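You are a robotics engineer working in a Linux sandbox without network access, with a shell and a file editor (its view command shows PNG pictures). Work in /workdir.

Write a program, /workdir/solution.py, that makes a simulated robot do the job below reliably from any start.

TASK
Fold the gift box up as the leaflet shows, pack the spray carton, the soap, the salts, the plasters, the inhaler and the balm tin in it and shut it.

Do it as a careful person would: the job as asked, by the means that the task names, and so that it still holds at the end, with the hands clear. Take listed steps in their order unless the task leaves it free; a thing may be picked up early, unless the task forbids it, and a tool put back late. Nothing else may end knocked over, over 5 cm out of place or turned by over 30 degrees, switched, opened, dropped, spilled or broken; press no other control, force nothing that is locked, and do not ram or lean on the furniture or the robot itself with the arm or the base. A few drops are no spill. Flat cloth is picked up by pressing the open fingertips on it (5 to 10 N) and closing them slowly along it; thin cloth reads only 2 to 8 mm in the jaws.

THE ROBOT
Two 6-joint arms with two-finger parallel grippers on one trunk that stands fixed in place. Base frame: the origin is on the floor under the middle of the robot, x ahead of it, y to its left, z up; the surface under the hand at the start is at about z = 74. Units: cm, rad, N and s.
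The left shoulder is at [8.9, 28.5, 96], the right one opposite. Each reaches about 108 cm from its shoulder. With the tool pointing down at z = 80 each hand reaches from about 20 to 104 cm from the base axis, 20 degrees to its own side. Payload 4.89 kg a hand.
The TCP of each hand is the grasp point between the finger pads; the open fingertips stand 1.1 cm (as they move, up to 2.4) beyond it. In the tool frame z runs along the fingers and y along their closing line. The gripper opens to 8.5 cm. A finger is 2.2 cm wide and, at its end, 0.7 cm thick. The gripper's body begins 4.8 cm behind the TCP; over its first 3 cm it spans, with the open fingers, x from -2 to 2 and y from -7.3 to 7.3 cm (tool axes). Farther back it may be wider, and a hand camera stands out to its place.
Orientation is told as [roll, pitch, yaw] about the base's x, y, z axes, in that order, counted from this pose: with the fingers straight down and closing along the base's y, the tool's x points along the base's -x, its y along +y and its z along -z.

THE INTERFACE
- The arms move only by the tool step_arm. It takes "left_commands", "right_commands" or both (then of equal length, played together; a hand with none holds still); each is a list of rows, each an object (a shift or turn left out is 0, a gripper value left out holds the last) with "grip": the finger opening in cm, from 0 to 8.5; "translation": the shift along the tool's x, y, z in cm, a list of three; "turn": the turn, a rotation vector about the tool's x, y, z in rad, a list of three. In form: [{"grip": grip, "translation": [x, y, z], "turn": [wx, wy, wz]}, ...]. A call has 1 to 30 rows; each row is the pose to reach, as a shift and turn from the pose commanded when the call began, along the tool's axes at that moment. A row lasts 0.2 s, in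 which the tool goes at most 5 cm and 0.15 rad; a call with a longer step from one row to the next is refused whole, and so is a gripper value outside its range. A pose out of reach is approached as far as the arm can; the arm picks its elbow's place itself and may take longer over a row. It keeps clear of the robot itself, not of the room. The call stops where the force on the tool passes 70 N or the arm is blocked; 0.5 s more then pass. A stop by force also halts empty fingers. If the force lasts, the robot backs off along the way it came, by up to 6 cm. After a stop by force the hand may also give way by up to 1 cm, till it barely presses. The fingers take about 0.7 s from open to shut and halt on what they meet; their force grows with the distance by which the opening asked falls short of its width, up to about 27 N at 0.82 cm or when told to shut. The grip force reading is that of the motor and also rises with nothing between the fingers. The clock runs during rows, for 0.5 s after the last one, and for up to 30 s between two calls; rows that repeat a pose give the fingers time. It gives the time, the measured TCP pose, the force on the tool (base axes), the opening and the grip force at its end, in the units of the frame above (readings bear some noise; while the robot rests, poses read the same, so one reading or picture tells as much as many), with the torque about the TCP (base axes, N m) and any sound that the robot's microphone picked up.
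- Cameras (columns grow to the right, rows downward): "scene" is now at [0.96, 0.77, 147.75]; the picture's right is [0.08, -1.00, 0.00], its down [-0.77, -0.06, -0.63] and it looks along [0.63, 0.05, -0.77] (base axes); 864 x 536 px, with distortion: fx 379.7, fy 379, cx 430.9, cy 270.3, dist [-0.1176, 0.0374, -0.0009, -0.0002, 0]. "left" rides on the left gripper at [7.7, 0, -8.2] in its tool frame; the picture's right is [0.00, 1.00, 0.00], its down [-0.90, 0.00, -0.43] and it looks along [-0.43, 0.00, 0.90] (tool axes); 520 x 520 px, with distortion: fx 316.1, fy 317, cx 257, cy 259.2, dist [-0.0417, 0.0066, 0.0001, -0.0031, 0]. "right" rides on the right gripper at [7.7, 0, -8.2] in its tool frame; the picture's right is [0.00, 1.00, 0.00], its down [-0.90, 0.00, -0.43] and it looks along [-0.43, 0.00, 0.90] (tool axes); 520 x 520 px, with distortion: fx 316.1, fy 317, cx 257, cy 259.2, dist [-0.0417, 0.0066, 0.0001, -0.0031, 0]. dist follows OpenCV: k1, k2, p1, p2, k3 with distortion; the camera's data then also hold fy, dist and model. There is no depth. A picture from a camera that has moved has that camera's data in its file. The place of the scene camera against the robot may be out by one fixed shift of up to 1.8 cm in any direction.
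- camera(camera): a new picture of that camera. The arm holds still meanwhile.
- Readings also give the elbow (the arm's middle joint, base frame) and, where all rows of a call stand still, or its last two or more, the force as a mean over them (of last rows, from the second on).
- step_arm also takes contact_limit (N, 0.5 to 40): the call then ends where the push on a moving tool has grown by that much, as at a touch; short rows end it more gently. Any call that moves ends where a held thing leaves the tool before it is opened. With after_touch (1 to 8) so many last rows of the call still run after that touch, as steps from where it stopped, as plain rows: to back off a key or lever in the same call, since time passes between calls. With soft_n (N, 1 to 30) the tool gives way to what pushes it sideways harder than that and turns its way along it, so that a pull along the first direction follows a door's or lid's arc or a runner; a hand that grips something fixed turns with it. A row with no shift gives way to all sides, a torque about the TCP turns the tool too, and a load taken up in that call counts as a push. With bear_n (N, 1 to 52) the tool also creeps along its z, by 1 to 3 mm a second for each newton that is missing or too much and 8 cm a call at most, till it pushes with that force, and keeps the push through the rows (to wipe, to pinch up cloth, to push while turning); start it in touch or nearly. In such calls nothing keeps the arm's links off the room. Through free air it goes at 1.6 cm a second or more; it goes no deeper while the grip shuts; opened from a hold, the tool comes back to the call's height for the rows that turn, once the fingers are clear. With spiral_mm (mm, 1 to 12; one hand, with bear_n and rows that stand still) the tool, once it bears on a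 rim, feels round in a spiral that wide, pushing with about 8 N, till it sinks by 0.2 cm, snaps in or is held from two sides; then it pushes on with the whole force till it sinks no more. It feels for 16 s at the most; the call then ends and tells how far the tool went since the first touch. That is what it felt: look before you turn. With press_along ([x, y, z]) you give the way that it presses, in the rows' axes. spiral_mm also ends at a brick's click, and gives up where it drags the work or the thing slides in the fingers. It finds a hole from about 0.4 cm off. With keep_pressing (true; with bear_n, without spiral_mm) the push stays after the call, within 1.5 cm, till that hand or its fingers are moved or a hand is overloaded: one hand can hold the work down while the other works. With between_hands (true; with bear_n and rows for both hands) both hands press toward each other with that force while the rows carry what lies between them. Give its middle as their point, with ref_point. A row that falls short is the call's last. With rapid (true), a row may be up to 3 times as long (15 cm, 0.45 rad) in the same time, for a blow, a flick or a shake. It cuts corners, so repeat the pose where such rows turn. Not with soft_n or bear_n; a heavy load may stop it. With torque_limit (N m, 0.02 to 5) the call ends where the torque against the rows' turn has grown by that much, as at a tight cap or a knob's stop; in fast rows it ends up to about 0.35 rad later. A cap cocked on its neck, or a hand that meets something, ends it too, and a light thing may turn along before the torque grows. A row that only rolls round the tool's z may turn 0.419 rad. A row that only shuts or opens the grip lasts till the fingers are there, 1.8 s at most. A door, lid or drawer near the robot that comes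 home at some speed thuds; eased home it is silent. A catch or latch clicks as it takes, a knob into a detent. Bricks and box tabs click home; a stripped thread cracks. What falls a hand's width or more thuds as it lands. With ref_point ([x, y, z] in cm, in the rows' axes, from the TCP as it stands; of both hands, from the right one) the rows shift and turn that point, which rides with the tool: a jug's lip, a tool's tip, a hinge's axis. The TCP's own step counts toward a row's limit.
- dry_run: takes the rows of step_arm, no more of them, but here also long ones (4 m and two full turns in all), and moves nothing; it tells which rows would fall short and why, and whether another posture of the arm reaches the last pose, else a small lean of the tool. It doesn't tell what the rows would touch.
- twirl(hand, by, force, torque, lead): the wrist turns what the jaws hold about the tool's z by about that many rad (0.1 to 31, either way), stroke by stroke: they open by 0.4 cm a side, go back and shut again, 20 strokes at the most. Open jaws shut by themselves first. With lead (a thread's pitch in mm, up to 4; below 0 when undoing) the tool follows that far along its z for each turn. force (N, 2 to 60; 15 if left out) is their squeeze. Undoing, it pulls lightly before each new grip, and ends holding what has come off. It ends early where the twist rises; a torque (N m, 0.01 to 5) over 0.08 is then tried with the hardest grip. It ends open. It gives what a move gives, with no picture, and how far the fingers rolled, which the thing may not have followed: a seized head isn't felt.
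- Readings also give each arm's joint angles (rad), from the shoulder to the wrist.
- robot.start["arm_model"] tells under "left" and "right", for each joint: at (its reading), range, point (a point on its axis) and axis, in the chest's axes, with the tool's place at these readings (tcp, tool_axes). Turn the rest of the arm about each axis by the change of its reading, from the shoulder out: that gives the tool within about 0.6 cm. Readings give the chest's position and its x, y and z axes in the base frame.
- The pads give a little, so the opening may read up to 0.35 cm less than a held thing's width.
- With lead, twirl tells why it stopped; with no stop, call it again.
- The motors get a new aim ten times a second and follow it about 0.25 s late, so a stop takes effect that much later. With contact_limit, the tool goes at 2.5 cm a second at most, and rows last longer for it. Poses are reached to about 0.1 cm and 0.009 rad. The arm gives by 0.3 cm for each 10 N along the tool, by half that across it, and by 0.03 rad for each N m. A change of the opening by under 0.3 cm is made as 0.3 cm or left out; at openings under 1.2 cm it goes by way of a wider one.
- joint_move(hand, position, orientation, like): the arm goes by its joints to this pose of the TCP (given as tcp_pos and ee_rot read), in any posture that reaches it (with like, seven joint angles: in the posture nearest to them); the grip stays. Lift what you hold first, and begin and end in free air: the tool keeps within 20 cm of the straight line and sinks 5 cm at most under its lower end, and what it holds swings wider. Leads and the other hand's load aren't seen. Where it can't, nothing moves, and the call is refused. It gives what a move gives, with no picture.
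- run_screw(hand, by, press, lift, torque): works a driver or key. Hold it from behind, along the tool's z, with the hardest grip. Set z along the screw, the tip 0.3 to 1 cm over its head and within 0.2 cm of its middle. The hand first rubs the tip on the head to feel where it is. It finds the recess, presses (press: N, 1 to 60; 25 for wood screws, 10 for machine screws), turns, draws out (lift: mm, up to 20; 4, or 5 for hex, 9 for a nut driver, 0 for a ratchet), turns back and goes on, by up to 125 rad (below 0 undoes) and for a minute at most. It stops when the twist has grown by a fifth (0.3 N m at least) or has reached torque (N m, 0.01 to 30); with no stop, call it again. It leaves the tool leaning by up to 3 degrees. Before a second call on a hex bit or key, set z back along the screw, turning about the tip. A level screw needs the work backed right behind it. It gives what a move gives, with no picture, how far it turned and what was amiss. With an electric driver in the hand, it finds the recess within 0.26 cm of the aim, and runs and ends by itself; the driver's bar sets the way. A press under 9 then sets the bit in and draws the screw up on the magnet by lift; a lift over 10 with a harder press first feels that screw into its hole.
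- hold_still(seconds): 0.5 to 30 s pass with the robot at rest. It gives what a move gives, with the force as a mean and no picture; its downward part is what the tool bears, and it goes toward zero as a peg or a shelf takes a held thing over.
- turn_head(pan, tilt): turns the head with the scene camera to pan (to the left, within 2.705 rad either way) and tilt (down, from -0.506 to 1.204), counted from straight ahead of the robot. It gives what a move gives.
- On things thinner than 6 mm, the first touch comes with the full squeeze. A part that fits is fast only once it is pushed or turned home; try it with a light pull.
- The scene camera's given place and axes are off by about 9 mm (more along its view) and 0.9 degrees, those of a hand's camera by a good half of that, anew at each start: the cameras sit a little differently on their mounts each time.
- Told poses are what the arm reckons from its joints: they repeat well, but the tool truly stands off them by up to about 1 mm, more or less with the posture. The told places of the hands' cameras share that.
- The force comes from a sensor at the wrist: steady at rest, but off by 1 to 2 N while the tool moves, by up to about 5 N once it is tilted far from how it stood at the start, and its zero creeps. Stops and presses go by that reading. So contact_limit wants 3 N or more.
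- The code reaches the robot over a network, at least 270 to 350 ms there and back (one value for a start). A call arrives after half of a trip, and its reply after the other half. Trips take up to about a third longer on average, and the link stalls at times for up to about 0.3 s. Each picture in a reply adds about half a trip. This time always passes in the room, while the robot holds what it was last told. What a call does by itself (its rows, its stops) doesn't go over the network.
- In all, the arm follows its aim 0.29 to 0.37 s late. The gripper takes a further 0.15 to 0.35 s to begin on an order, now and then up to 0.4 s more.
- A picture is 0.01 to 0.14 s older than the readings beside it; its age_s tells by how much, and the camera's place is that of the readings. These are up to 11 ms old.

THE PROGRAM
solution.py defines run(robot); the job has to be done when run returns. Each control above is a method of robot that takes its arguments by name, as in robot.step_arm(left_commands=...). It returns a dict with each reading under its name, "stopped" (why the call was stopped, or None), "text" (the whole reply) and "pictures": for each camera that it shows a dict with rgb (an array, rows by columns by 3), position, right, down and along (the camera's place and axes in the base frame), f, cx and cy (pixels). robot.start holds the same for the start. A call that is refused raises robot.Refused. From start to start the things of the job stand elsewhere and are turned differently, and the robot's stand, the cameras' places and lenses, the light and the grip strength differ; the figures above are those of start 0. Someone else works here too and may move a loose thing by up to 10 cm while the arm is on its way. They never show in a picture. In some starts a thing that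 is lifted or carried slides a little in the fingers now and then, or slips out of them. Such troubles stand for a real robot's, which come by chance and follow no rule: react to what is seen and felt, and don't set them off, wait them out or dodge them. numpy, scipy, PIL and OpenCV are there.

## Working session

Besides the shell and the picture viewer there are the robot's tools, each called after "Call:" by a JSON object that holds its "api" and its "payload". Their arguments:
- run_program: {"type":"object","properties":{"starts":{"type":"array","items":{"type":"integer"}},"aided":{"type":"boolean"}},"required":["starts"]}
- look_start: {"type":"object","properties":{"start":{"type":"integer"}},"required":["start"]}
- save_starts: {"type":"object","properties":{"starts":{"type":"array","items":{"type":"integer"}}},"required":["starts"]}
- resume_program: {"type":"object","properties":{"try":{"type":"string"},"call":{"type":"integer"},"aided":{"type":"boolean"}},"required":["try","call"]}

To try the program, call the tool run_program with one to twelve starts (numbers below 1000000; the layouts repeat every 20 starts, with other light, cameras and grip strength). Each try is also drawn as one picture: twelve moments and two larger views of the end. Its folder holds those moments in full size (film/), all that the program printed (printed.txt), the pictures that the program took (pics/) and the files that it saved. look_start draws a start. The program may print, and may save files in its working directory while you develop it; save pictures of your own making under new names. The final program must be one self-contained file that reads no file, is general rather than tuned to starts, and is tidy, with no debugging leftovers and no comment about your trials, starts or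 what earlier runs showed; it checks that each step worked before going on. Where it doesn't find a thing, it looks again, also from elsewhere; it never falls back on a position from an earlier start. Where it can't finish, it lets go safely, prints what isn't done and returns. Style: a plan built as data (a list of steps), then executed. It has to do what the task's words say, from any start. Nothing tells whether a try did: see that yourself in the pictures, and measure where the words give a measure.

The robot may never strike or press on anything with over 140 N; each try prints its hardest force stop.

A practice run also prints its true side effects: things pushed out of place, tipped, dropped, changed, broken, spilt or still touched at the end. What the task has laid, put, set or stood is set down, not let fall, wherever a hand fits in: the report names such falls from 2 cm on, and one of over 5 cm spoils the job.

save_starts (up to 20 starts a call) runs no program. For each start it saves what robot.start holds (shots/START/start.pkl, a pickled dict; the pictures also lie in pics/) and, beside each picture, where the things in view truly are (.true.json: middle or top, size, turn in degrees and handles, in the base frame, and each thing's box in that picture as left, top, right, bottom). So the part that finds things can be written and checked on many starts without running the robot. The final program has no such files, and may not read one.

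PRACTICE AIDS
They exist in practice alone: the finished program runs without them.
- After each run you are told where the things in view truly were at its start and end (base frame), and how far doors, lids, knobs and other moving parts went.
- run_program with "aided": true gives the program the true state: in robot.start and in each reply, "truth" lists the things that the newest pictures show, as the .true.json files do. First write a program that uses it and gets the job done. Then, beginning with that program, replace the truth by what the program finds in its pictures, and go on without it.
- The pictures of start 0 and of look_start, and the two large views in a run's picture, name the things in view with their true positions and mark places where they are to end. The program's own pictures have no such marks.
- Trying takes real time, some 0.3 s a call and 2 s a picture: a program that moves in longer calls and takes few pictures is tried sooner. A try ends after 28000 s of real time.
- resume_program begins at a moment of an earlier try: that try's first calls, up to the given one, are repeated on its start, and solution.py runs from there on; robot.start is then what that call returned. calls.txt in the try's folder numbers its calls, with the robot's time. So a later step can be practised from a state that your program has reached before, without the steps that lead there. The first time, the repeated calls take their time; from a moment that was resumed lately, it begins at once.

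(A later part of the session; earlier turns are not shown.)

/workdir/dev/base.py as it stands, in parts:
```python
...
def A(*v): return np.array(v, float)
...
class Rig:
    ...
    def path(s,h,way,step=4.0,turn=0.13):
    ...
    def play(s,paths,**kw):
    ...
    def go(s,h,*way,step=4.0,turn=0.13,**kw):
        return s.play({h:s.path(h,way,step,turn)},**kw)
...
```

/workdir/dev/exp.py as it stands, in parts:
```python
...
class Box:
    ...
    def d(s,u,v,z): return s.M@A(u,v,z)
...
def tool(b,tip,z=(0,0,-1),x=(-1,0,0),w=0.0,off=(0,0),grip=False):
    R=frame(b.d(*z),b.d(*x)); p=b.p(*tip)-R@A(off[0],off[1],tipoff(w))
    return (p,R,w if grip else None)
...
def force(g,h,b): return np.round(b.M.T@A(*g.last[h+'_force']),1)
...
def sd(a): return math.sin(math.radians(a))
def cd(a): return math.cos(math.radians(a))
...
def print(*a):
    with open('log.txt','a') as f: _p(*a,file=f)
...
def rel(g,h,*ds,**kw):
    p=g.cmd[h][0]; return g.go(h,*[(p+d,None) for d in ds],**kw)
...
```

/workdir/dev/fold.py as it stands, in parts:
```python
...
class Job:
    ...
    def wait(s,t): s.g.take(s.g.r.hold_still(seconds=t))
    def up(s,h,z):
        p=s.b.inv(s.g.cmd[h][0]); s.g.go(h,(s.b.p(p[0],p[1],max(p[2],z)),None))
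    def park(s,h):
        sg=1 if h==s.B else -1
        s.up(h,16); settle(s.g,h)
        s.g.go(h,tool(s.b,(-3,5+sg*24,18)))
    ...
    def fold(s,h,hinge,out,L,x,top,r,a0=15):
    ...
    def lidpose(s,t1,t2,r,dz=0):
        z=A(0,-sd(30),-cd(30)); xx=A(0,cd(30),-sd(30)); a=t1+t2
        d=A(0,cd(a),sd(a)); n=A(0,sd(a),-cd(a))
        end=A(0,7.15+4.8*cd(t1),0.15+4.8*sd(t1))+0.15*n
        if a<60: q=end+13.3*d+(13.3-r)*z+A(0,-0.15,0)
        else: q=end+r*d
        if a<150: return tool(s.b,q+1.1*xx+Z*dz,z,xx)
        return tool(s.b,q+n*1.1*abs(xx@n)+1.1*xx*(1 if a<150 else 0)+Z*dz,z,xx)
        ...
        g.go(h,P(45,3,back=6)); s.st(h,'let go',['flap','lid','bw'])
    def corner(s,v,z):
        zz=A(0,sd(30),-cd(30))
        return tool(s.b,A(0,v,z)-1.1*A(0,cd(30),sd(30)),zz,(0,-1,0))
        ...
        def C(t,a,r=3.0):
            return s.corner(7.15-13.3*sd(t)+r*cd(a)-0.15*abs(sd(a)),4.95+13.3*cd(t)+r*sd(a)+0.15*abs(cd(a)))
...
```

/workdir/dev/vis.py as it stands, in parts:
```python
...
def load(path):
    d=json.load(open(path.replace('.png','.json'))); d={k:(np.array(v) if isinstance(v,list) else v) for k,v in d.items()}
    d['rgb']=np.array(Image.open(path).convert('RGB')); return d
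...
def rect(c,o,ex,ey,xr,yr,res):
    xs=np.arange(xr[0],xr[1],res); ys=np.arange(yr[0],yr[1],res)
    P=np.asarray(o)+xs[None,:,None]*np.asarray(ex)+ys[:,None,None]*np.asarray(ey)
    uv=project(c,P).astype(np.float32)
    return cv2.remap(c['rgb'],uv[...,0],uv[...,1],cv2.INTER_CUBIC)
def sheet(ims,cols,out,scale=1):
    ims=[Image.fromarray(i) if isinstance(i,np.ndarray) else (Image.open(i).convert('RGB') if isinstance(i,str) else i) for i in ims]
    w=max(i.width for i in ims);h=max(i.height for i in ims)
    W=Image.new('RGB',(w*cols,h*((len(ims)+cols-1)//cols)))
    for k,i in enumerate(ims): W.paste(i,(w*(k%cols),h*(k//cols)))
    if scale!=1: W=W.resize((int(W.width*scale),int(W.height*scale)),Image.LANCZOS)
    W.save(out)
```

```bash
cd /workdir; dev/lg
```

```text
== 034_start0
start 329 [-0.01 -6.63  9.77] w 0.0 [ 0.6  0.5 -0.5] wt 82 rbe 92 lbe 92 iw 97 fw 90 rs 89 ls 89 ([54.7, 14.8, 74.1], 7.5, 0)
press 333 [ 0.05 -5.86  4.84] w 0.0 [0.8 3.6 5.6] wt 82 iw 97 fw 90 rbe 92 lbe 92 rfe 90 rs 89 ([54.7, 14.8, 74.1], 7.5, 0)
held 352 [ 0.09 16.47  0.39] w 0.0 [-7.4 -6.8 39.3] rbe 92 ls 89 rs 89 iw 97 ([54.6, 14.8, 74.1], 7.5, 0)
  lifted [(0.81, (23.4), (6.3)), ((0.59), (17.8), (10.0)), ((0.6), (13.9), (9.4)), ((0.76), (15.3), (9.2))]
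lift 367 [15.   18.96  2.18] w 0.0 [-0.3 -0.8 -0.1] lid 0 lw 18 rw 0 flap 0 ([54.6, 14.7, 74.2], 7.5, 0)
over 374 [ 7.43 18.98  0.74] w 0.0 [ 2.  -0.6  2.8] lw 171 lid 0 flap 0 rw 0 ([54.6, 14.7, 74.2], 7.5, 0)
rest 379 [10.83 19.    9.13] w 0.0 [-0.8 -0.8 -0.9] lid 0 lw 97 rw 0 flap 0 ([54.6, 14.7, 74.2], 7.5, 0)
  lifted [(0.81, (14.8), (1.9)), ((0.94), (15.3), (6.9)), ((1.05), (18.4), (10.2)), ((1.03), (22.5), (12.4))]
lift 392 [-15.26  19.01   1.99] w 0.0 [ 0.1 -1.  -0.4] lid 0 rw 10 lw 97 flap 0 ([55.0, 14.8, 74.2], 7.5, 0)
over 400 [-7.35 19.02  0.69] w 0.0 [-2.2 -1.6  3.3] rw 172 lid 0 lw 97 flap 0 ([54.9, 14.8, 74.2], 7.5, 0)
rest 405 [-10.74  19.03   9.08] w 0.0 [-0.3 -0.9 -0.7] lid 0 rw 97 lw 97 flap 0 ([54.9, 14.8, 74.2], 7.5, 0)
  lifted [(0.77, (20.0), (2.9)), ((0.65), (17.3), (7.0)), ((0.63), (18.0), (8.4)), ((0.6), (16.5), (7.6))]
lift 421 [-0.04 31.07  2.31] w 0.0 [-0.3 -1.1 -0.2] lid 0 flap 16 lw 97 rw 97 ([54.9, 14.8, 74.2], 7.5, 0)
over 428 [-0.03 26.02  3.01] w 0.0 [-1.5  3.5 -0.9] flap 99 lid 0 lw 97 rw 97 ([54.9, 14.8, 74.2], 7.5, 0)
rest 433 [-0.02 28.51  9.09] w 0.0 [-0.4 -1.2 -0.9] lid 0 lw 97 rw 97 flap 54 ([54.9, 14.8, 74.2], 7.5, 0)
rim 450 [ 0.08 -7.09  5.16] w 0.0 [-1.4 -4.3 14.4] wt 82 fw 90 iw 97 ls 89 rs 89 lbe 92 rbe 92 flap 54 ([54.8, 14.8, 74.2], 7.5, 0)
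pinch 456 [-0.01 26.09  1.53] w 0.31 [0.2 0.4 1.4] flap 57 lid 0 ([54.8, 14.8, 74.2], 7.5, 0)
raised 468 [-0.13  6.73 19.51] w 0.31 [-0.8 -1.5 -1. ] flap 41 lid 10 ([54.9, 14.7, 74.2], 7.5, 0)
let go 475 [-0.22 18.38 20.44] w 3.0 [-0.3 -1.2 -1.2] flap 55 lid 0 ([54.9, 14.6, 74.1], 8.0, 0)
back up 487 [-0.    7.74 16.52] w 0.0 [0.5 1.8 0.9] wt 82 flap 54 fw 90 iw 97 lid 7 lw 97 rw 97 ls 89 ([54.9, 14.6, 74.2], 8.0, 0)
52 491 [ 0.    0.2  11.05] w 0.0 [1.4 1.5 2.5] wt 82 lid 50 fw 90 flap 54 rw 97 lw 97 bw 91 ls 89 ([54.9, 14.6, 74.2], 8.0, 0)
64 496 [-0.03 -0.13  9.77] w 0.0 [1.  0.6 2.9] lid 57 flap 54 lw 97 rw 97 wt 82 bw 91 fw 90 ([54.7, 16.1, 74.1], 8.0, 0)
bent 500 [ 0.01 -6.49  6.57] w 0.0 [ 3.4 -8.4 -0.2] lid 56 flap 64 wt 82 fw 90 lw 97 rw 97 bw 90 ([54.7, 16.2, 74.1], 8.0, 0)
in 503 [ 0.02 -4.95  4.72] w 0.0 [ 5.5 -3.7  2.6] wt 85 lid 58 flap 97 fw 89 rw 97 lw 97 bw 91 rs 89 ls 89 ([54.6, 18.2, 74.1], 9.7, 0)
in 503 [-0.02 -0.07  9.57] w 0.0 [-6.3 15.3 38.6] wt 86 lid 58 flap 97 fw 89 rw 97 lw 97 bw 91 rs 89 ls 89 ([54.6, 18.2, 74.1], 9.7, 0)
alone 507 [-0.04  3.08  7.67] w 0.0 [1.2 0.9 2.6] lid 63 flap 49 bw 87 wt 87 rw 97 lw 97 fw 89 ([53.9, 21.7, 74.1], 9.2, 0)
shut84 510 [-0.06  2.4   6.84] w 0.0 [1. 2. 3.] lid 72 flap 49 bw 90 wt 87 rw 97 fw 89 lw 97 rs 89 ([53.1, 26.7, 74.1], 10.4, 0)
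shut90 512 [-0.13  2.22  6.06] w 0.0 [0.9 3.4 5.6] lid 84 bw 90 wt 87 rw 97 lw 97 flap 47 rs 89 ls 89 fw 89 ([52.3, 31.6, 74.1], 11.5, 0)
shut94 515 [-0.15  2.11  5.97] w 0.0 [-7.7 47.8 14.3] lid 85 bw 91 rw 97 lw 97 wt 87 rs 89 flap 38 ls 89 fw 89 ([52.0, 35.2, 74.1], 12.8, 0)
stopped: stopped in row 1 (right hand): the force on the tool passed its limit 
shut96 517 [-0.16  2.12  6.  ] w 0.0 [0.2 1.9 3.5] lid 86 bw 90 rw 97 lw 97 wt 87 rs 89 flap 38 ls 89 fw 89 ([52.0, 36.3, 74.1], 13.9, 0)
stopped: stopped in row 2 (left hand): the force on the tool passed its limit a
free 523 [-0.08  3.89 10.71] w 0.0 [0.1 3.4 2.9] lid 58 flap 44 rw 97 lw 97 bw 74 rbe 89 lbe 89 wt 87 rs 89 iw 92 ls 89 fw 89 ([51.8, 37.0, 74.1], 15.2, 0)
free 551 [-0.09  3.87 10.55] w 0.0 [0.6 0.8 1. ] lid 58 flap 44 rw 97 lw 97 bw 74 rbe 89 lbe 89 wt 87 rs 89 ls 89 iw 92 fw 89 ([51.8, 37.0, 74.1], 15.2, 0)
```

```bash
cd /workdir; grep -n "" runs/034_start0/calls.txt | sed -n '236,270p' | cut -d: -f2 | tr '\n' ';'; python3 - <<'EOF'
s=open('/workdir/dev/fold.py').read()
i=s.index("    def corner(s,v,z)")
s=s[:i]+'''    def corner(s,v,z,tilt=30):
        return tool(s.b,A(0,v,z)-1.1*A(0,cd(tilt),sd(tilt)),A(0,sd(tilt),-cd(tilt)),(0,-1,0))
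    def shut2(s,h,first=True):
        g=s.g; F=s.F; N=['flap','lid','bw','lw','rw','fw','wt']; C=s.corner
        L=lambda t: s.lidpose(90,t,np.interp(t,(0,60),(12,10)))
        def st(h,tag):
            b=s.b; s.st(h,tag,N); s.b=b
        if first: g.go(h,*[L(x) for x in np.linspace(0,52,11)[1:]]); st(h,'52')
        g.go(F,C(-6.4,6.2),C(-8.2,6.0),C(-8.2,3.0),C(-7.3,3.0),step=1.5); st(F,'stop')
        g.go(h,*[L(x) for x in (56,60,64,67)]); st(h,'67')
        g.go(F,C(-9.5,3.0),C(-10,7.8,5),C(-8.7,7.8,5)); st(F,'ready')
        def E(a): return C(-5.0+3.95*cd(a)-0.15,10.36+3.95*sd(a)-0.65,np.interp(a,(215,260),(5,12)))
        g.go(F,*[E(a) for a in np.linspace(210,235,5)]); st(F,'half')
        g.go(F,*[E(a) for a in np.linspace(240,260,5)]); st(F,'bent')
        ts=np.linspace(67,80,7)[1:]
        g.play({h:[L(t) for t in ts],F:[C(np.interp(t,(67,80),(-5.85,-6.1)),5.75,12) for t in ts]}); st(F,'in'); st(h,'in')
        if force(g,h,s.b)[2]>20: return
        g.go(F,C(-8,6.2,12),C(-9,6,30),C(-8.2,3.0),C(-7.4,3.0)); st(h,'alone')
        for t in (86,91,95):
            g.go(h,L(t)); st(h,'shut%d'%t)
            if force(g,h,s.b)[2]>20: return
'''
open('/workdir/dev/fold.py','w').write(s)
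EOF
cat > dev/t1.py <<'EOF'
def run(robot):
    g=Rig(robot); F,B='left','right'
    j=Job(g,F,B); j.st(F,'start')
    j.shut2(B,False)
    j.wait(2); j.up(B,16); j.st(B,'free'); rel(g,F,j.b.d(0,-3,0)); j.park(F); j.wait(20); j.st(B,'free')
EOF
dev/mk
```

```text
236 435.6 s step_arm;237 437.0 s hold_still;238 440.6 s step_arm;239 442.2 s step_arm;240 443.6 s hold_still;241 447.8 s step_arm;242 449.8 s step_arm;243 450.2 s camera;244 450.7 s camera;245 454.4 s step_arm;246 456.3 s step_arm;247 456.6 s camera;248 457.4 s camera;249 462.4 s step_arm;250 468.2 s hold_still;251 468.6 s camera;252 469.1 s camera;253 472.0 s step_arm;254 473.8 s step_arm;255 475.3 s step_arm;256 475.7 s camera;257 476.2 s camera;258 477.9 s step_arm;259 482.5 s step_arm;260 487.1 s step_arm;261 487.4 s camera;262 488.0 s camera;263 491.2 s step_arm;264 491.5 s camera;265 492.0 s camera;266 494.0 s step_arm;267 495.7 s step_arm;268 496.1 s camera;269 496.6 s camera;270 499.6 s step_arm;
```

Call:
{"api": "resume_program", "payload": {"try": "034_start0", "call": 265, "aided": true}}

```text
start 0: the program ran to its end; ended at 561 s after 46 calls; force stops 0; side effects: none; picture: runs/035_start0/film.png
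truly, at the start (base frame, cm): gift box middle [54.3, 14.7, 74.1], turned -172.0 degrees; spray carton middle [39.7, 43.0, 75.6], turned 90.0 degrees; gift box inside top [54.3, 14.5, 74.3], turned -172.0 degrees; soap middle [82.0, 25.3, 75.0], turned -8.0 degrees; salts middle [50.3, -37.2, 75.1], turned -161.0 degrees; plasters middle [45.7, -17.8, 74.8], turned 130.0 degrees; inhaler middle [60.1, -35.5, 75.1], turned -140.0 degrees; balm tin middle [73.9, 22.7, 74.9], turned 73.0 degrees; box leaflet middle [81.9, -7.6, 87.3], turned -88.0 degrees; gift box lid flap middle [57.8, -12.3, 74.1], turned to 0.0 degrees (shut 90.0, open 0.0); gift box left front ear middle [64.9, 25.9, 74.1], turned to -0.0 degrees (shut 90.0, open 0.0); gift box lid middle [56.7, -3.8, 74.1], turned to 0.0 degrees (shut 90.0, open 0.0); gift box inner wall middle [52.3, 29.6, 74.1], turned to 0.0 degrees (shut 90.0, open 0.0); gift box left lid wing middle [67.7, -2.6, 74.1], turned to 0.0 degrees (shut 90.0, open 0.0); gift box wall top middle [52.6, 26.9, 74.1], turned to -0.0 degrees (shut 90.0, open 0.0); wooden tray middle [55.0, 61.8, 75.5], turned -90.0 degrees
truly, at the end (base frame, cm): gift box middle [55.0, 14.4, 74.1], turned -172.0 degrees; spray carton middle [39.7, 43.0, 75.6], turned 90.0 degrees; gift box inside top [55.0, 14.3, 74.3], turned -172.0 degrees; soap middle [82.0, 25.3, 75.0], turned -8.0 degrees; salts middle [50.3, -37.2, 75.1], turned -161.0 degrees; plasters middle [45.7, -17.8, 74.8], turned 130.0 degrees; inhaler middle [60.1, -35.5, 75.1], turned -140.0 degrees; balm tin middle [73.9, 22.7, 74.9], turned 73.0 degrees; gift box lid middle [55.1, 13.7, 78.6], turned to 95.2 degrees (shut 90.0, open 0.0); gift box wall top middle [54.1, 21.2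, 79.0], turned to 81.9 degrees (shut 90.0, open 0.0); gift box inner wall middle [54.1, 20.8, 76.7], turned to 97.2 degrees (shut 90.0, open 0.0); gift box lid flap middle [54.2, 20.4, 76.3], turned to 84.4 degrees (shut 90.0, open 0.0); gift box front wall middle [54.0, 21.5, 76.6], turned to 89.5 degrees (shut 90.0, open 0.0); gift box right lid wing middle [46.2, 12.7, 76.8], turned to 96.4 degrees (shut 90.0, open 0.0); gift box left lid wing middle [64.0, 15.2, 76.8], turned to 96.4 degrees (shut 90.0, open 0.0); gift box back wall middle [56.0, 7.2, 76.6], turned to 87.6 degrees (shut 90.0, open 0.0)
truly, parts that move: gift box lid flap turns from 90 (shut) to 0 (open) degrees: 0 at the start, 0 to 98.9 on the way, 84.4 at the end; gift box left front ear turns from 90 (shut) to 0 (open) degrees: -0 at the start, -0 to -0 on the way, -0 at the end; gift box lid turns from 90 (shut) to 0 (open) degrees: 0 at the start, -0.1 to 95.2 on the way, 95.2 at the end; gift box inner wall turns from 90 (shut) to 0 (open) degrees: 0 at the start, 0 to 97.4 on the way, 97.2 at the end; gift box left lid wing turns from 90 (shut) to 0 (open) degrees: 0 at the start, 0 to 171.3 on the way, 96.4 at the end; gift box wall top turns from 90 (shut) to 0 (open) degrees: -0 at the start, -0 to 81.9 on the way, 81.9 at the end; gift box back wall turns from 90 (shut) to 0 (open) degrees: 0.3 at the start, -0.2 to 90.6 on the way, 87.6 at the end; gift box right back ear turns from 90 (shut) to 0 (open) degrees: 92.2 at the start, 92.1 to 92.2 on the way, 92.1 at the end
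```

```bash
cd /workdir; dev/lg
```

```text
== 035_start0
start 492 [ 0.15 -7.35  4.97] w 0.0 [ 1.3 -5.3 14.2] wt 82 lid 50 fw 90 iw 97 flap 54 rfe 90 rw 97 lw 97 bw 91 ([54.9, 14.6, 74.2], 8.0, 0)
stop 496 [-0.07 -8.22  1.93] w 0.0 [ 1.7 -5.1 -0.2] fw 90 wt 82 lid 50 flap 54 rw 97 bw 91 ([54.9, 14.6, 74.2], 8.0, 0)
67 499 [ 0.02 -1.91  9.1 ] w 0.0 [0.9 1.7 1.8] fw 90 wt 82 lid 67 flap 54 rw 97 lw 97 bw 91 ([54.9, 14.6, 74.1], 8.0, 0)
ready 503 [-0.09 -9.73  7.22] w 0.0 [ 0.7 -0.6  0. ] flap 54 lid 66 wt 82 fw 90 rw 97 lw 97 bw 91 ([54.9, 14.6, 74.1], 8.0, 0)
half 506 [-0.11 -8.55  5.83] w 0.0 [ 1.3 -3.6  0.5] flap 75 wt 82 lid 67 fw 90 rw 97 lw 97 bw 90 ([55.0, 14.5, 74.1], 8.0, 0)
bent 509 [-0.1  -7.39  5.1 ] w 0.0 [ 1.6 -7.7  0.3] flap 92 wt 82 lid 69 fw 90 rw 97 lw 97 bw 89 ([55.0, 14.2, 74.1], 8.0, 0)
in 512 [-0.14 -7.32  5.12] w 0.0 [ 0.2 -1.2  2.6] wt 82 flap 93 lid 83 fw 89 rw 97 lw 97 bw 88 ([55.0, 14.3, 74.2], 8.0, 0)
in 512 [-0.09 -2.85  7.19] w 0.0 [0.1 1.8 2.9] wt 82 flap 93 lid 84 fw 89 rw 97 lw 97 bw 87 ([55.0, 14.3, 74.2], 8.0, 0)
alone 517 [-0.07 -2.78  7.17] w 0.0 [0.9 0.6 1.2] fw 89 wt 82 flap 92 lid 84 rw 97 lw 97 bw 87 ([55.0, 14.4, 74.1], 8.0, 0)
shut86 519 [-0.03 -2.97  6.31] w 0.0 [0.3 0.9 2.3] fw 89 wt 82 flap 90 lid 89 rw 96 lw 97 bw 87 ([55.0, 14.4, 74.1], 8.0, 0)
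shut91 522 [-0.05 -3.04  5.52] w 0.0 [0.4 1.1 3.4] fw 90 wt 82 lid 93 flap 86 rw 96 bw 88 lw 96 ([55.0, 14.4, 74.1], 8.0, 0)
shut95 524 [-0.06 -3.06  5.14] w 0.0 [-0.5  0.5  9.6] fw 90 wt 82 lid 95 flap 84 bw 88 rw 96 ([55.0, 14.4, 74.1], 8.0, 0)
free 530 [-0.07 -3.09 13.86] w 0.0 [ 0.7  0.2 -0.2] fw 90 wt 82 iw 97 flap 84 lid 95 rw 96 rs 90 lw 96 ls 90 bw 88 ([55.0, 14.4, 74.1], 8.0, 0)
free 559 [-0.04 -3.1  13.89] w 0.0 [0.1 0.5 0. ] lid 95 wt 82 iw 97 flap 84 fw 90 rw 96 lw 96 bw 88 ([55.0, 14.4, 74.1], 8.0, 0)
```

```bash
cd /workdir
ls runs/035_start0/film | tail -3; python3 - <<'EOF'
from PIL import Image
im=Image.open('/workdir/runs/035_start0/film.png'); print(im.size)
w,h=im.size
im.crop((0,int(h*0.58),w,h)).save('/tmp/a.png')
EOF
```

```text
09_522s.png
10_559s.png
11_561s.png
(1280, 1000)
```

View /tmp/a.png

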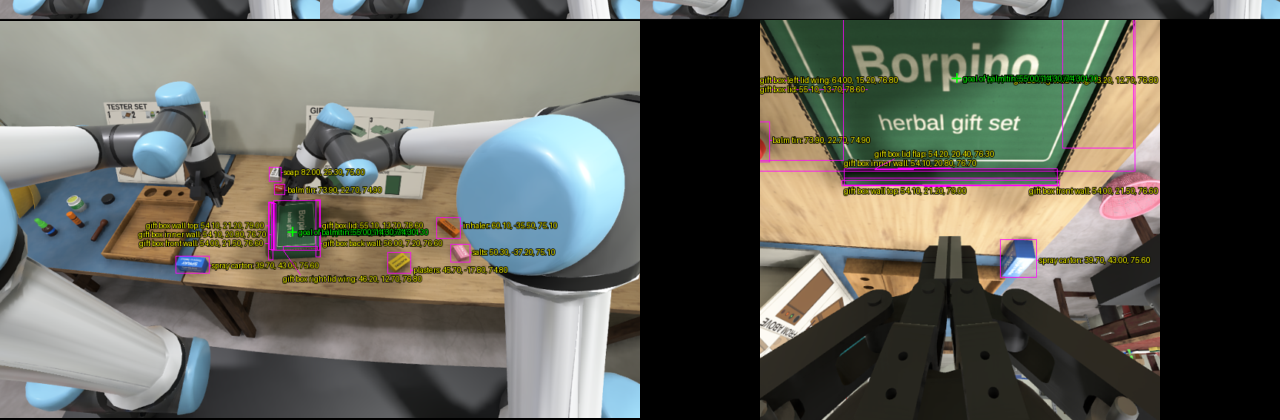

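```bash
cd /workdir/dev; cat truepose.json | head -c 600; echo; cat > plan.py <<'EOF'
from vis import *
import math,glob
half=np.array([(0,-17.15),(3.6,-17.15),(3.7,-17.45),(6.8,-17.45),(6.9,-17.15),(9.05,-17.15),(9.5,-11.98),(9.85,-11.98),(9.85,-7.2),(9.95,-7.2),(9.95,-12.72),(13.2,-12.72),(14.3,-10.7),(14.3,-6.85),(14.44,-6.85),(14.44,6.85),(14.3,6.85),(14.3,10.3),(13.2,12.33),(9.95,12.33),(9.9,6.9),(9.65,6.9),(9.65,11.95),(9.2,11.95),(9.2,12.55),(10.2,12.9),(11.3,13.9),(12.3,15.3),(13.1,17.0),(13.1,23.1),(9.2,24.6),(9.2,25.25),(8.7,25.25),(7.6,29.2),(0,29.2)])
full=np.vstack([half,half[::-1]*[-1,1]])
def things(n):
    T={}
    for c in ('scene','left','right'):
        for t in json.load(open(f'../shots/{n}/pics/000_{c}.true.json'))['things']: T[t['name']]=t
    return T
if __name__=='__main__':
  ims=[]
  for n in range(20):
    c=load(f'../shots/{n}/pics/000_scene.png'); res=0.3
    im=rect(c,(100,62,74),(0,-1,0),(-1,0,0),(0,130),(0,76),res).copy()
    P=lambda x,y:(int((62-y)/res),int((100-x)/res))
    T=things(n)
    for k,t in T.items():
        if 'size' in t and 'centre' in t and k!='gift box':
            a=math.radians(t['yaw']); R=np.array([[math.cos(a),-math.sin(a)],[math.sin(a),math.cos(a)]])
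            q=[R@np.array([sx*t['size'][0]/2,sy*t['size'][1]/2])+t['centre'][:2] for sx,sy in((1,1),(1,-1),(-1,-1),(-1,1))]
            cv2.polylines(im,[np.array([P(*p) for p in q])],True,(255,0,0) if 'leaf' in k else (255,255,255))
    cv2.putText(im,'%d: %s %.0f'%(n,T['gift box']['centre'][:2],T['gift box']['yaw']),(5,15),0,0.45,(255,255,0),1)
    ims.append(im)
  sheet(ims,4,'/tmp/a.png')
EOF
python3 plan.py
```

```text
[[54.264, 14.676, -172.464], [59.901, -1.183, -162.977], [46.721, -12.526, 7.72], [51.885, -7.473, 11.176], [57.614, 3.425, 147.165], [64.787, -3.042, 170.258], [60.293, -9.069, 151.049], [71.179, 5.695, 156.001], [57.042, 8.43, 163.325], [57.703, -1.575, 170.563], [65.121, -3.048, 159.507], [51.21, -14.475, 150.826], [56.945, 8.271, -173.188], [59.919, -2.719, 15.367], [47.375, -7.6, -168.527], [58.483, 8.055, 162.538], [46.198, -3.185, -165.373], [54.731, -16.01, -156.631], [67.167, 1.602, -175.338], [51.832, -1.6, 17.965]]
```

View /tmp/a.png

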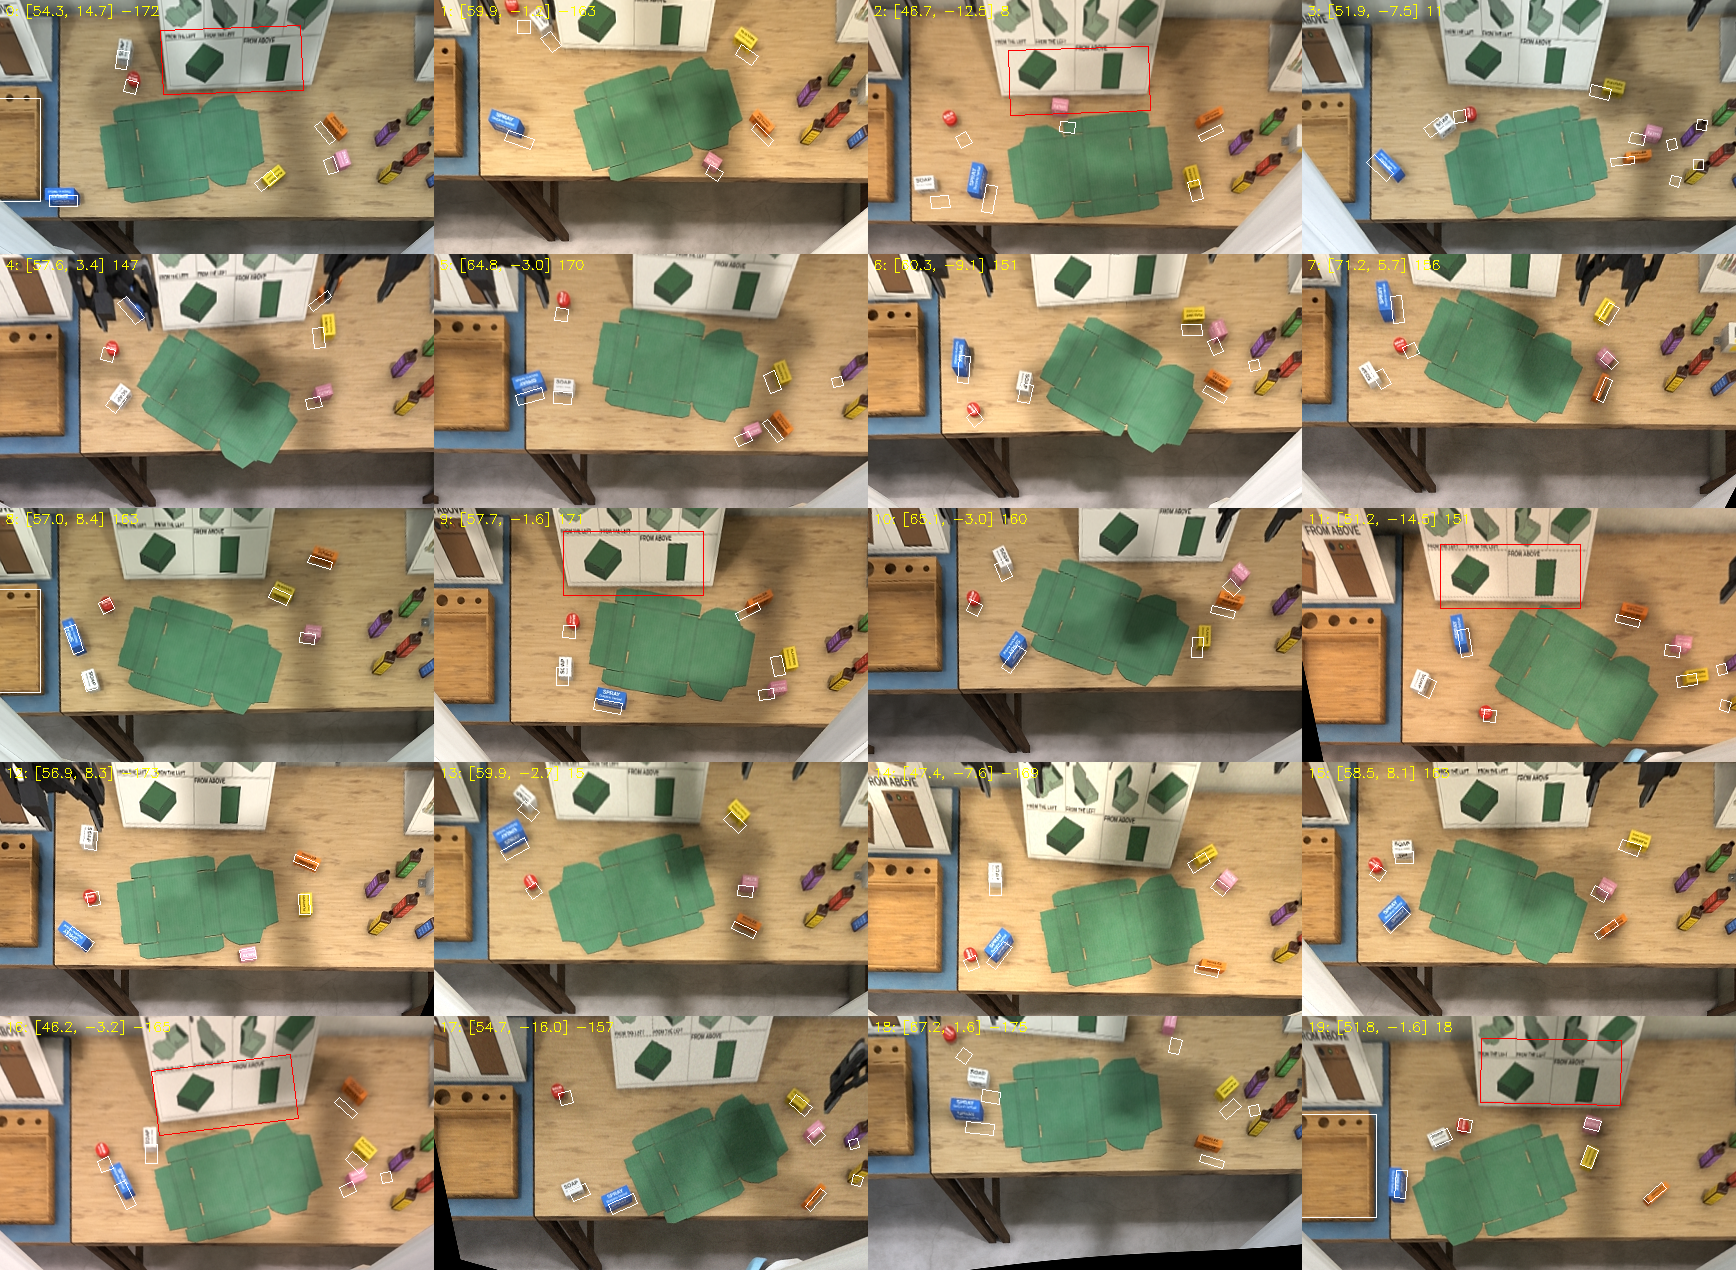

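```bash
cd /workdir; for r in 022 023 025 027 028; do echo "## $r"; sed -n '/^def run/,$p' runs/${r}_start0/solution.py; done; cat runs/022_start0/log.txt | sed "s/np.float64//g" | cut -c1-170 | head -32; python3 - <<'EOF'
import pickle,json
s=pickle.load(open('shots/3/start.pkl','rb'))
print(s.keys())
for h in ('left','right'):
    print(h, json.dumps(s['arm_model'][h])[:1100])
p=s['pictures']['left']; print({k:v for k,v in p.items() if k!='rgb'})
EOF
```

```text
## 022
def run(robot):
    g=Rig(robot); F,B='left','right'
    j=Job(g,F,B)
    j.hold(F,0,-3.5)
    j.side(B,-1); j.side(B,1)
    j.ear(B,1,1); j.ear(B,-1,1); j.st(B,'ears')
    j.park(B); j.park(F); j.hold(B,0,3.5); j.st(B,'held')
    j.g.go(F,tool(j.b,(-12,-12,12)))
    j.ear(F,-1,-1); j.ear(F,1,-1); j.st(F,'ears')
    j.nudge(F,1,-4); j.nudge(F,-1,-4); j.st(F,'nudged')
## 023
def run(robot):
    g=Rig(robot); F,B='left','right'
    j=Job(g,F,B); j.st(F,'start')
    j.raise_front(F); j.roll(F)
## 025
def run(robot):
    g=Rig(robot); F,B='left','right'
    j=Job(g,F,B); j.st(F,'start')
    j.raise_front(F); j.roll(F)
## 027
def run(robot):
    g=Rig(robot); F,B='left','right'; h=F
    j=Job(g,F,B); N=['fw','wt','iw']
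    def G(y,z,w,grip=False): return tool(j.b,(0,-7.15+y-w/2,z),w=w,grip=grip)
    g.grip(h,0); j.st(h,'sq',N); print(g.last[h+'_finger_force'])
    j.wait(5); j.st(h,'wait',N)
    for dz in (0.15,0.15,0.2):
        rel(g,h,Z*dz); j.st(h,'up',N)
    g.grip(h,3); j.st(h,'open',N)
    g.go(h,G(2.5,1.7,3),G(2.5,0.6,3),step=0.3); j.st(h,'low',N)
    g.grip(h,0); j.st(h,'sq',N); print(g.last[h+'_finger_force'])
    for k in range(3): rel(g,h,j.b.d(0,-0.25,0)); j.st(h,'out',N)
    for dz in (0.15,0.15,0.2):
        rel(g,h,Z*dz); j.st(h,'up',N)
    g.grip(h,3); j.st(h,'open',N)
## 028
def run(robot):
    g=Rig(robot); F,B='left','right'; h=F
    j=Job(g,F,B); N=['fw','wt','iw','rs','ls']
    rep=g.go(h,(g.cmd[h][0]+Z*0.2,None)); print(rep['text'][-300:], list(rep)); j.st(h,'up',N)
    rep=g.grip(h,3);print(rep['text'][-300:]); j.st(h,'open',N)
    j.up(h,10); g.grip(h,0)
    g.go(h,tool(j.b,(0,-6.8,5.6)))
    for z in (5.0,4.7,4.4):
        rep=g.go(h,tool(j.b,(0,-6.8,z))); j.st(h,'press',N); print(rep['text'][-100:])
    j.wait(8); j.up(h,12); j.st(h,'free',N)
  lifted [-18.6   1.9   5.8]
lift 16 [-16.65  -0.1    2.54] w 0.0 [ 0.4 -0.8 -0.3] rs 11 ([54.6, 14.8, 74.1], 8.0, 0)
side 38 [-7.81 -0.01  2.25] w 0.0 [-7.1  0.3  6.9] rs 146 rbe -28 rfe -28 ([54.6, 14.8, 74.1], 8.0, 0)
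rest 42 [-11.6    0.07   9.13] w 0.0 [-0.1 -0.9 -0.6] rs 87 rfe -13 rbe -13 ([54.6, 14.8, 74.1], 8.0, 0)
  lifted [13.5  1.1  4.7]
lift 54 [16.4  -0.17  2.52] w 0.0 [-0.3 -0.6  0.1] ls 15 rs 87 rfe -13 rbe -13 ([54.4, 14.8, 74.1], 7.5, 0)
side 76 [ 7.89 -0.05  2.35] w 0.0 [6.5 0.4 6.3] ls 144 lfe -23 lbe -23 rs 87 rfe -13 rbe -13 ([54.4, 14.8, 74.1], 7.5, 0)
rest 80 [11.46  0.    9.1 ] w 0.0 [ 0.1 -0.6 -0.3] ls 86 rs 87 lfe -10 rfe -13 lbe -10 rbe -13 ([54.4, 14.8, 74.1], 7.5, 0)
ear 100 [6.78 3.75 1.57] w 0.0 [-0.3 -0.7  0.1] lbe 154 ls 82 rs 87 rfe -13 lfe -10 ([54.4, 14.8, 74.1], 7.5, 0)
ear 124 [-6.85  3.81  1.57] w 0.0 [ 0.4 -0.1 -0.5] rbe 154 rs 84 ls 82 lfe -10 rfe -13 lbe 92 ([54.4, 14.8, 74.1], 7.5, 0)
ears 128 [-6.45  9.41  8.58] w 0.0 [-0.1 -1.1 -0.2] rbe 92 rs 83 ls 82 lfe -10 rfe -13 lbe 92 ([54.4, 14.8, 74.1], 7.5, 0)
held 145 [-0.09  3.55  0.33] w 0.0 [-9.4  4.5 38. ] rbe 92 lbe 92 rs 83 ls 82 ([54.4, 14.8, 74.1], 7.5, 0)
ear 168 [-6.77 -3.84  1.66] w 0.0 [ 0.7 -0.2  0. ] rfe 155 rs 84 rbe 92 ls 82 lfe -10 ([54.4, 14.8, 74.1], 7.5, 0)
ear 192 [ 6.88 -3.77  1.64] w 0.0 [ 0.1 -0.9  0.2] lfe 153 ls 82 rbe 92 lbe 92 rs 83 rfe 93 ([54.4, 14.8, 74.1], 7.5, 0)
ears 195 [ 6.4  -9.28  8.64] w 0.0 [ 0.2 -0.6 -0.4] rbe 92 lbe 92 lfe 91 rs 83 ls 82 ([54.5, 14.9, 74.1], 7.5, 0)
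nudge 200 [10.77 -3.97  3.66] w 0.0 [2.7 0.7 0.4] ls 92 lfe 91 lbe 92 rbe 92 rs 83 rfe 93 ([54.6, 14.9, 74.1], 7.5, 0)
nudge 207 [-10.78  -3.98   3.62] w 0.0 [-4.3 -1.2  0.5] rs 92 rfe 93 rbe 92 ls 87 lfe 91 ([54.6, 14.9, 74.1], 7.5, 0)
nudged 210 [-12.48  -3.94   8.54] w 0.0 [ 0.7 -0.  -0.7] rbe 92 rs 88 rfe 93 ls 87 lfe 91 ([54.6, 14.9, 74.1], 7.5, 0)
dict_keys(['stopped', 'text', 't', 'left_tcp_pos', 'left_ee_rot', 'left_force', 'left_torque', 'left_grip_width', 'left_finger_force', 'left_joint angles', 'left_elbow', 'right_tcp_pos', 'right_ee_rot', 'right_force', 'right_torque', 'right_grip_width', 'right_finger_force', 'right_joint angles', 'right_elbow', 'chest position', 'chest axes', 'head pan, tilt', 'pictures', 'arm_model'])
left {"at": [-0.03229, 0.41347, 0.0, 1.47114, 1.88478, 1.57062, -0.03229], "range": [[-2.96706, 2.96706], [-1.65806, 1.95477], [0.0, 0.0], [0.03491, 2.86234], [-1.15192, 4.76475], [-2.96706, 2.96706], [-3.05433, 3.05433]], "point": [[6.0, 42.0, 0.0], [6.45, 28.21, 0.0], [6.45, 28.21, 0.0], [23.09, 41.85, 38.92], [60.36, 43.06, 26.81], [60.77, 30.37, 26.81], [70.77, 30.69, 16.82]], "axis": [[0.0, 0.0, -1.0], [-0.0323, 0.9995, 0.0], [0.0, 0.0, 0.0], [-0.0323, 0.9995, 0.0], [0.0323, -0.9995, 0.0], [0.9995, 0.0323, 0.0002], [-0.0002, 0.0002, 1.0]], "slides": [false, false, false, false, false, false, false], "tcp": [70.77, 30.68, 2.61], "tool_axes": [[-1.0, -0.0001, -0.0002], [-0.0001, 1.0, -0.0002], [0.0002, -0.0002, -1.0]]}
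right {"at": [-0.1487, 0.12095, 0.0, 1.80153, 1.92265, 1.57027, -0.14853], "range": [[-2.96706, 2.96706], [-1.65806, 1.95477], [0.0, 0.0], [0.03491, 2.86234], [-1.15192, 4.76475], [-2.96706, 2.96706], [-3.05433, 3.05433]], "point": [[6.0, -42.0, 0.0], [8.04, -28.35, 0.0], [8.04, -28.35, 0.0], [11.18, -42.07, 42.19], [47.57, -47.52, 28.69], [49.45, -34.96, 28.69], [59.34, -36.44, 18.69]], "axis": [[0.0, 0.0, 1.0], [0.1482, 0.989, 0.0], [0.0, 0.0, 0.0], [0.1482, 0.989, 0.0], [-0.1482, -0.989, 0.0], [-0.989, 0.1482, -0.0002], [0.0002, 0.0005, -1.0]], "slides": [false, false, false, false, false, false, false], "tcp": [59.35, -36.43, 4.48], "tool_axes": [[-1.0, 0.0002, -0.0002], [0.0002, 1.0, 0.0005], [0.0002, 0.0005, -1.0]]}
{'position': array([ 63.  ,  30.62, 106.7 ]), 'right': array([-7.e-04,  1.e+00,  1.e-04]), 'down': array([9.020e-01, 6.000e-04, 4.317e-01]), 'along': array([ 4.317e-01,  3.000e-04, -9.020e-01]), 'f': 316.1, 'cx': 257.0, 'cy': 259.2, 'fy': 317.0, 'dist': array([-0.0417,  0.0066,  0.0001, -0.0031,  0.    ]), 'model': 'radial', 'age_s': 0.092}
```

```bash
cd /workdir/dev; python3 - <<'EOF'
from plan import *
import pickle
tp=json.load(open('truepose.json'))
for n in range(20):
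    s=pickle.load(open(f'../shots/{n}/start.pkl','rb')); T=things(n)
    x,y,a=tp[n]; a=(a+90)%180-90
    L=T.get('box leaflet')
    o='%2d z0 %s'%(n,T['gift box']['foot_top_z'][0])
    o+=' L%s R%s'%(np.round(s['left_tcp_pos']).astype(int),np.round(s['right_tcp_pos']).astype(int))+' head %s'%s['head pan, tilt']+' cam %s'%np.round(s['pictures']['scene']['position'])
    if L: o+=' leaf %s %s %s'%(L['centre'],L['size'],L['yaw'])
    o+=' miss '+','.join(k for k in ('spray carton','soap','salts','plasters','inhaler','balm tin') if k not in T)
    print(o)
print({k:(t.get('size')) for n in range(20) for k,t in things(n).items() if 'gift' not in k})
EOF
```

```text
 0 z0 74.0 L[ 65  41 102] R[ 62 -15 104] head [0.08, 0.883] cam [  1.   1. 148.] leaf [81.9, -7.6, 87.3] [42.0, 19.3, 26.5] -88.0 miss 
 1 z0 74.0 L[ 53  19 105] R[ 61 -19 104] head [0.07, 0.841] cam [  1.   1. 148.] miss 
 2 z0 74.0 L[ 52  21 104] R[ 66 -29 100] head [0.059, 0.986] cam [  0.   1. 147.] leaf [75.8, -1.5, 87.3] [42.0, 19.3, 26.5] -88.0 miss 
 3 z0 74.0 L[71 31 99] R[ 59 -36 100] head [0.098, 0.941] cam [  0.   1. 147.] miss 
 4 z0 74.0 L[53 18 98] R[ 50 -25 105] head [-0.003, 0.855] cam [  1.  -0. 148.] miss 
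 5 z0 74.0 L[ 51  23 103] R[ 63 -37 105] head [-0.087, 0.885] cam [  1.  -1. 148.] miss 
 6 z0 74.0 L[ 57  21 100] R[ 64 -32  99] head [-0.019, 0.887] cam [  1.  -0. 148.] miss 
 7 z0 74.0 L[ 68  27 101] R[ 60 -21  98] head [0.12, 0.829] cam [  1.   1. 148.] miss 
 8 z0 74.0 L[68 40 99] R[ 63 -23 104] head [0.042, 0.873] cam [  1.   0. 148.] miss 
 9 z0 74.0 L[69 25 99] R[ 70 -32 101] head [-0.199, 0.937] cam [  0.  -2. 147.] leaf [83.4, 2.1, 87.3] [42.0, 19.3, 26.5] -90.0 miss 
10 z0 74.0 L[ 54  16 107] R[ 57 -32 101] head [-0.147, 0.866] cam [  1.  -1. 148.] miss 
11 z0 74.0 L[ 64   6 101] R[ 47 -47  99] head [-0.276, 0.958] cam [  0.  -2. 147.] leaf [79.5, -0.5, 87.3] [42.0, 19.3, 26.5] -90.0 miss 
12 z0 74.0 L[ 50  24 103] R[ 58 -17 107] head [0.14, 0.902] cam [  1.   1. 148.] miss 
13 z0 74.0 L[ 66  23 106] R[ 59 -24 103] head [-0.059, 0.857] cam [  1.  -1. 148.] miss 
14 z0 74.0 L[ 55  12 102] R[ 54 -28 107] head [-0.03, 0.963] cam [  0.  -0. 147.] miss 
15 z0 74.0 L[71 33 98] R[ 53 -18 103] head [0.129, 0.913] cam [  1.   1. 147.] miss 
16 z0 74.0 L[ 65  22 108] R[ 60 -33 106] head [-0.147, 0.92] cam [  1.  -1. 147.] leaf [76.4, -5.6, 87.3] [42.0, 19.3, 26.5] -83.0 miss 
17 z0 74.0 L[ 56   3 108] R[ 48 -44  99] head [-0.307, 0.909] cam [  0.  -3. 148.] miss 
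18 z0 74.0 L[ 54  16 108] R[ 64 -31 104] head [0.089, 0.654] cam [  2.   1. 150.] miss 
19 z0 74.0 L[ 68  28 104] R[ 60 -27 107] head [-0.091, 0.934] cam [  1.  -1. 147.] leaf [83.3, -12.8, 87.3] [42.0, 19.3, 26.5] -91.0 miss 
{'spray carton': [8.2, 3.3, 3.3], 'soap': [5.5, 3.6, 2.0], 'salts': [4.5, 3.2, 2.2], 'plasters': [6.0, 3.4, 1.7], 'inhaler': [7.2, 2.2, 2.2], 'balm tin': [3.7, 3.7, 1.8], 'box leaflet': [42.0, 19.3, 26.5], 'wooden tray': [24.0, 30.8, 3.0], 'purple sample bottle': [3.0, 3.0, 7.0], 'yellow sample bottle': [3.0, 3.0, 7.0], 'green sample bottle': [3.0, 3.0, 7.0], 'red sample bottle': [3.0, 3.0, 7.0]}
```

```bash
cd /workdir/dev; cat > crops.py <<'EOF'
from plan import *
N=['spray carton','soap','salts','plasters','inhaler','balm tin','yellow sample bottle','red sample bottle']
rows=[]
for k in N:
    ims=[]
    for cam in ('left','right'):
      for n in range(20):
        for t in json.load(open(f'../shots/{n}/pics/000_{cam}.true.json'))['things']:
            if t['name']==k:
                l,tp,r,b=t['box']
                if min(l,tp)<3 or r>517 or b>300: continue
                im=Image.open(f'../shots/{n}/pics/000_{cam}.png').convert('RGB'); cx,cy=(l+r)//2,(tp+b)//2
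                ims.append(np.array(im.crop((cx-55,cy-55,cx+55,cy+55)).rotate(180)))
    ims=ims[:12]; ims+=[np.zeros((110,110,3),np.uint8)]*(12-len(ims)); rows.append(np.hstack(ims))
Image.fromarray(np.vstack(rows)).save('/tmp/a.png')
EOF
python3 crops.py; python3 - <<'EOF'
import sys; sys.path.insert(0,'/workdir/dev')
from vis import *
sheet([f'/workdir/shots/{n}/pics/000_scene.png' for n in (2,11,17,18)],2,'/tmp/b.png')
EOF
```

```text
Traceback (most recent call last):
  File "/workdir/dev/crops.py", line 10, in <module>
    l,tp,r,b=t['box']
             ~^^^^^^^
KeyError: 'box'
```

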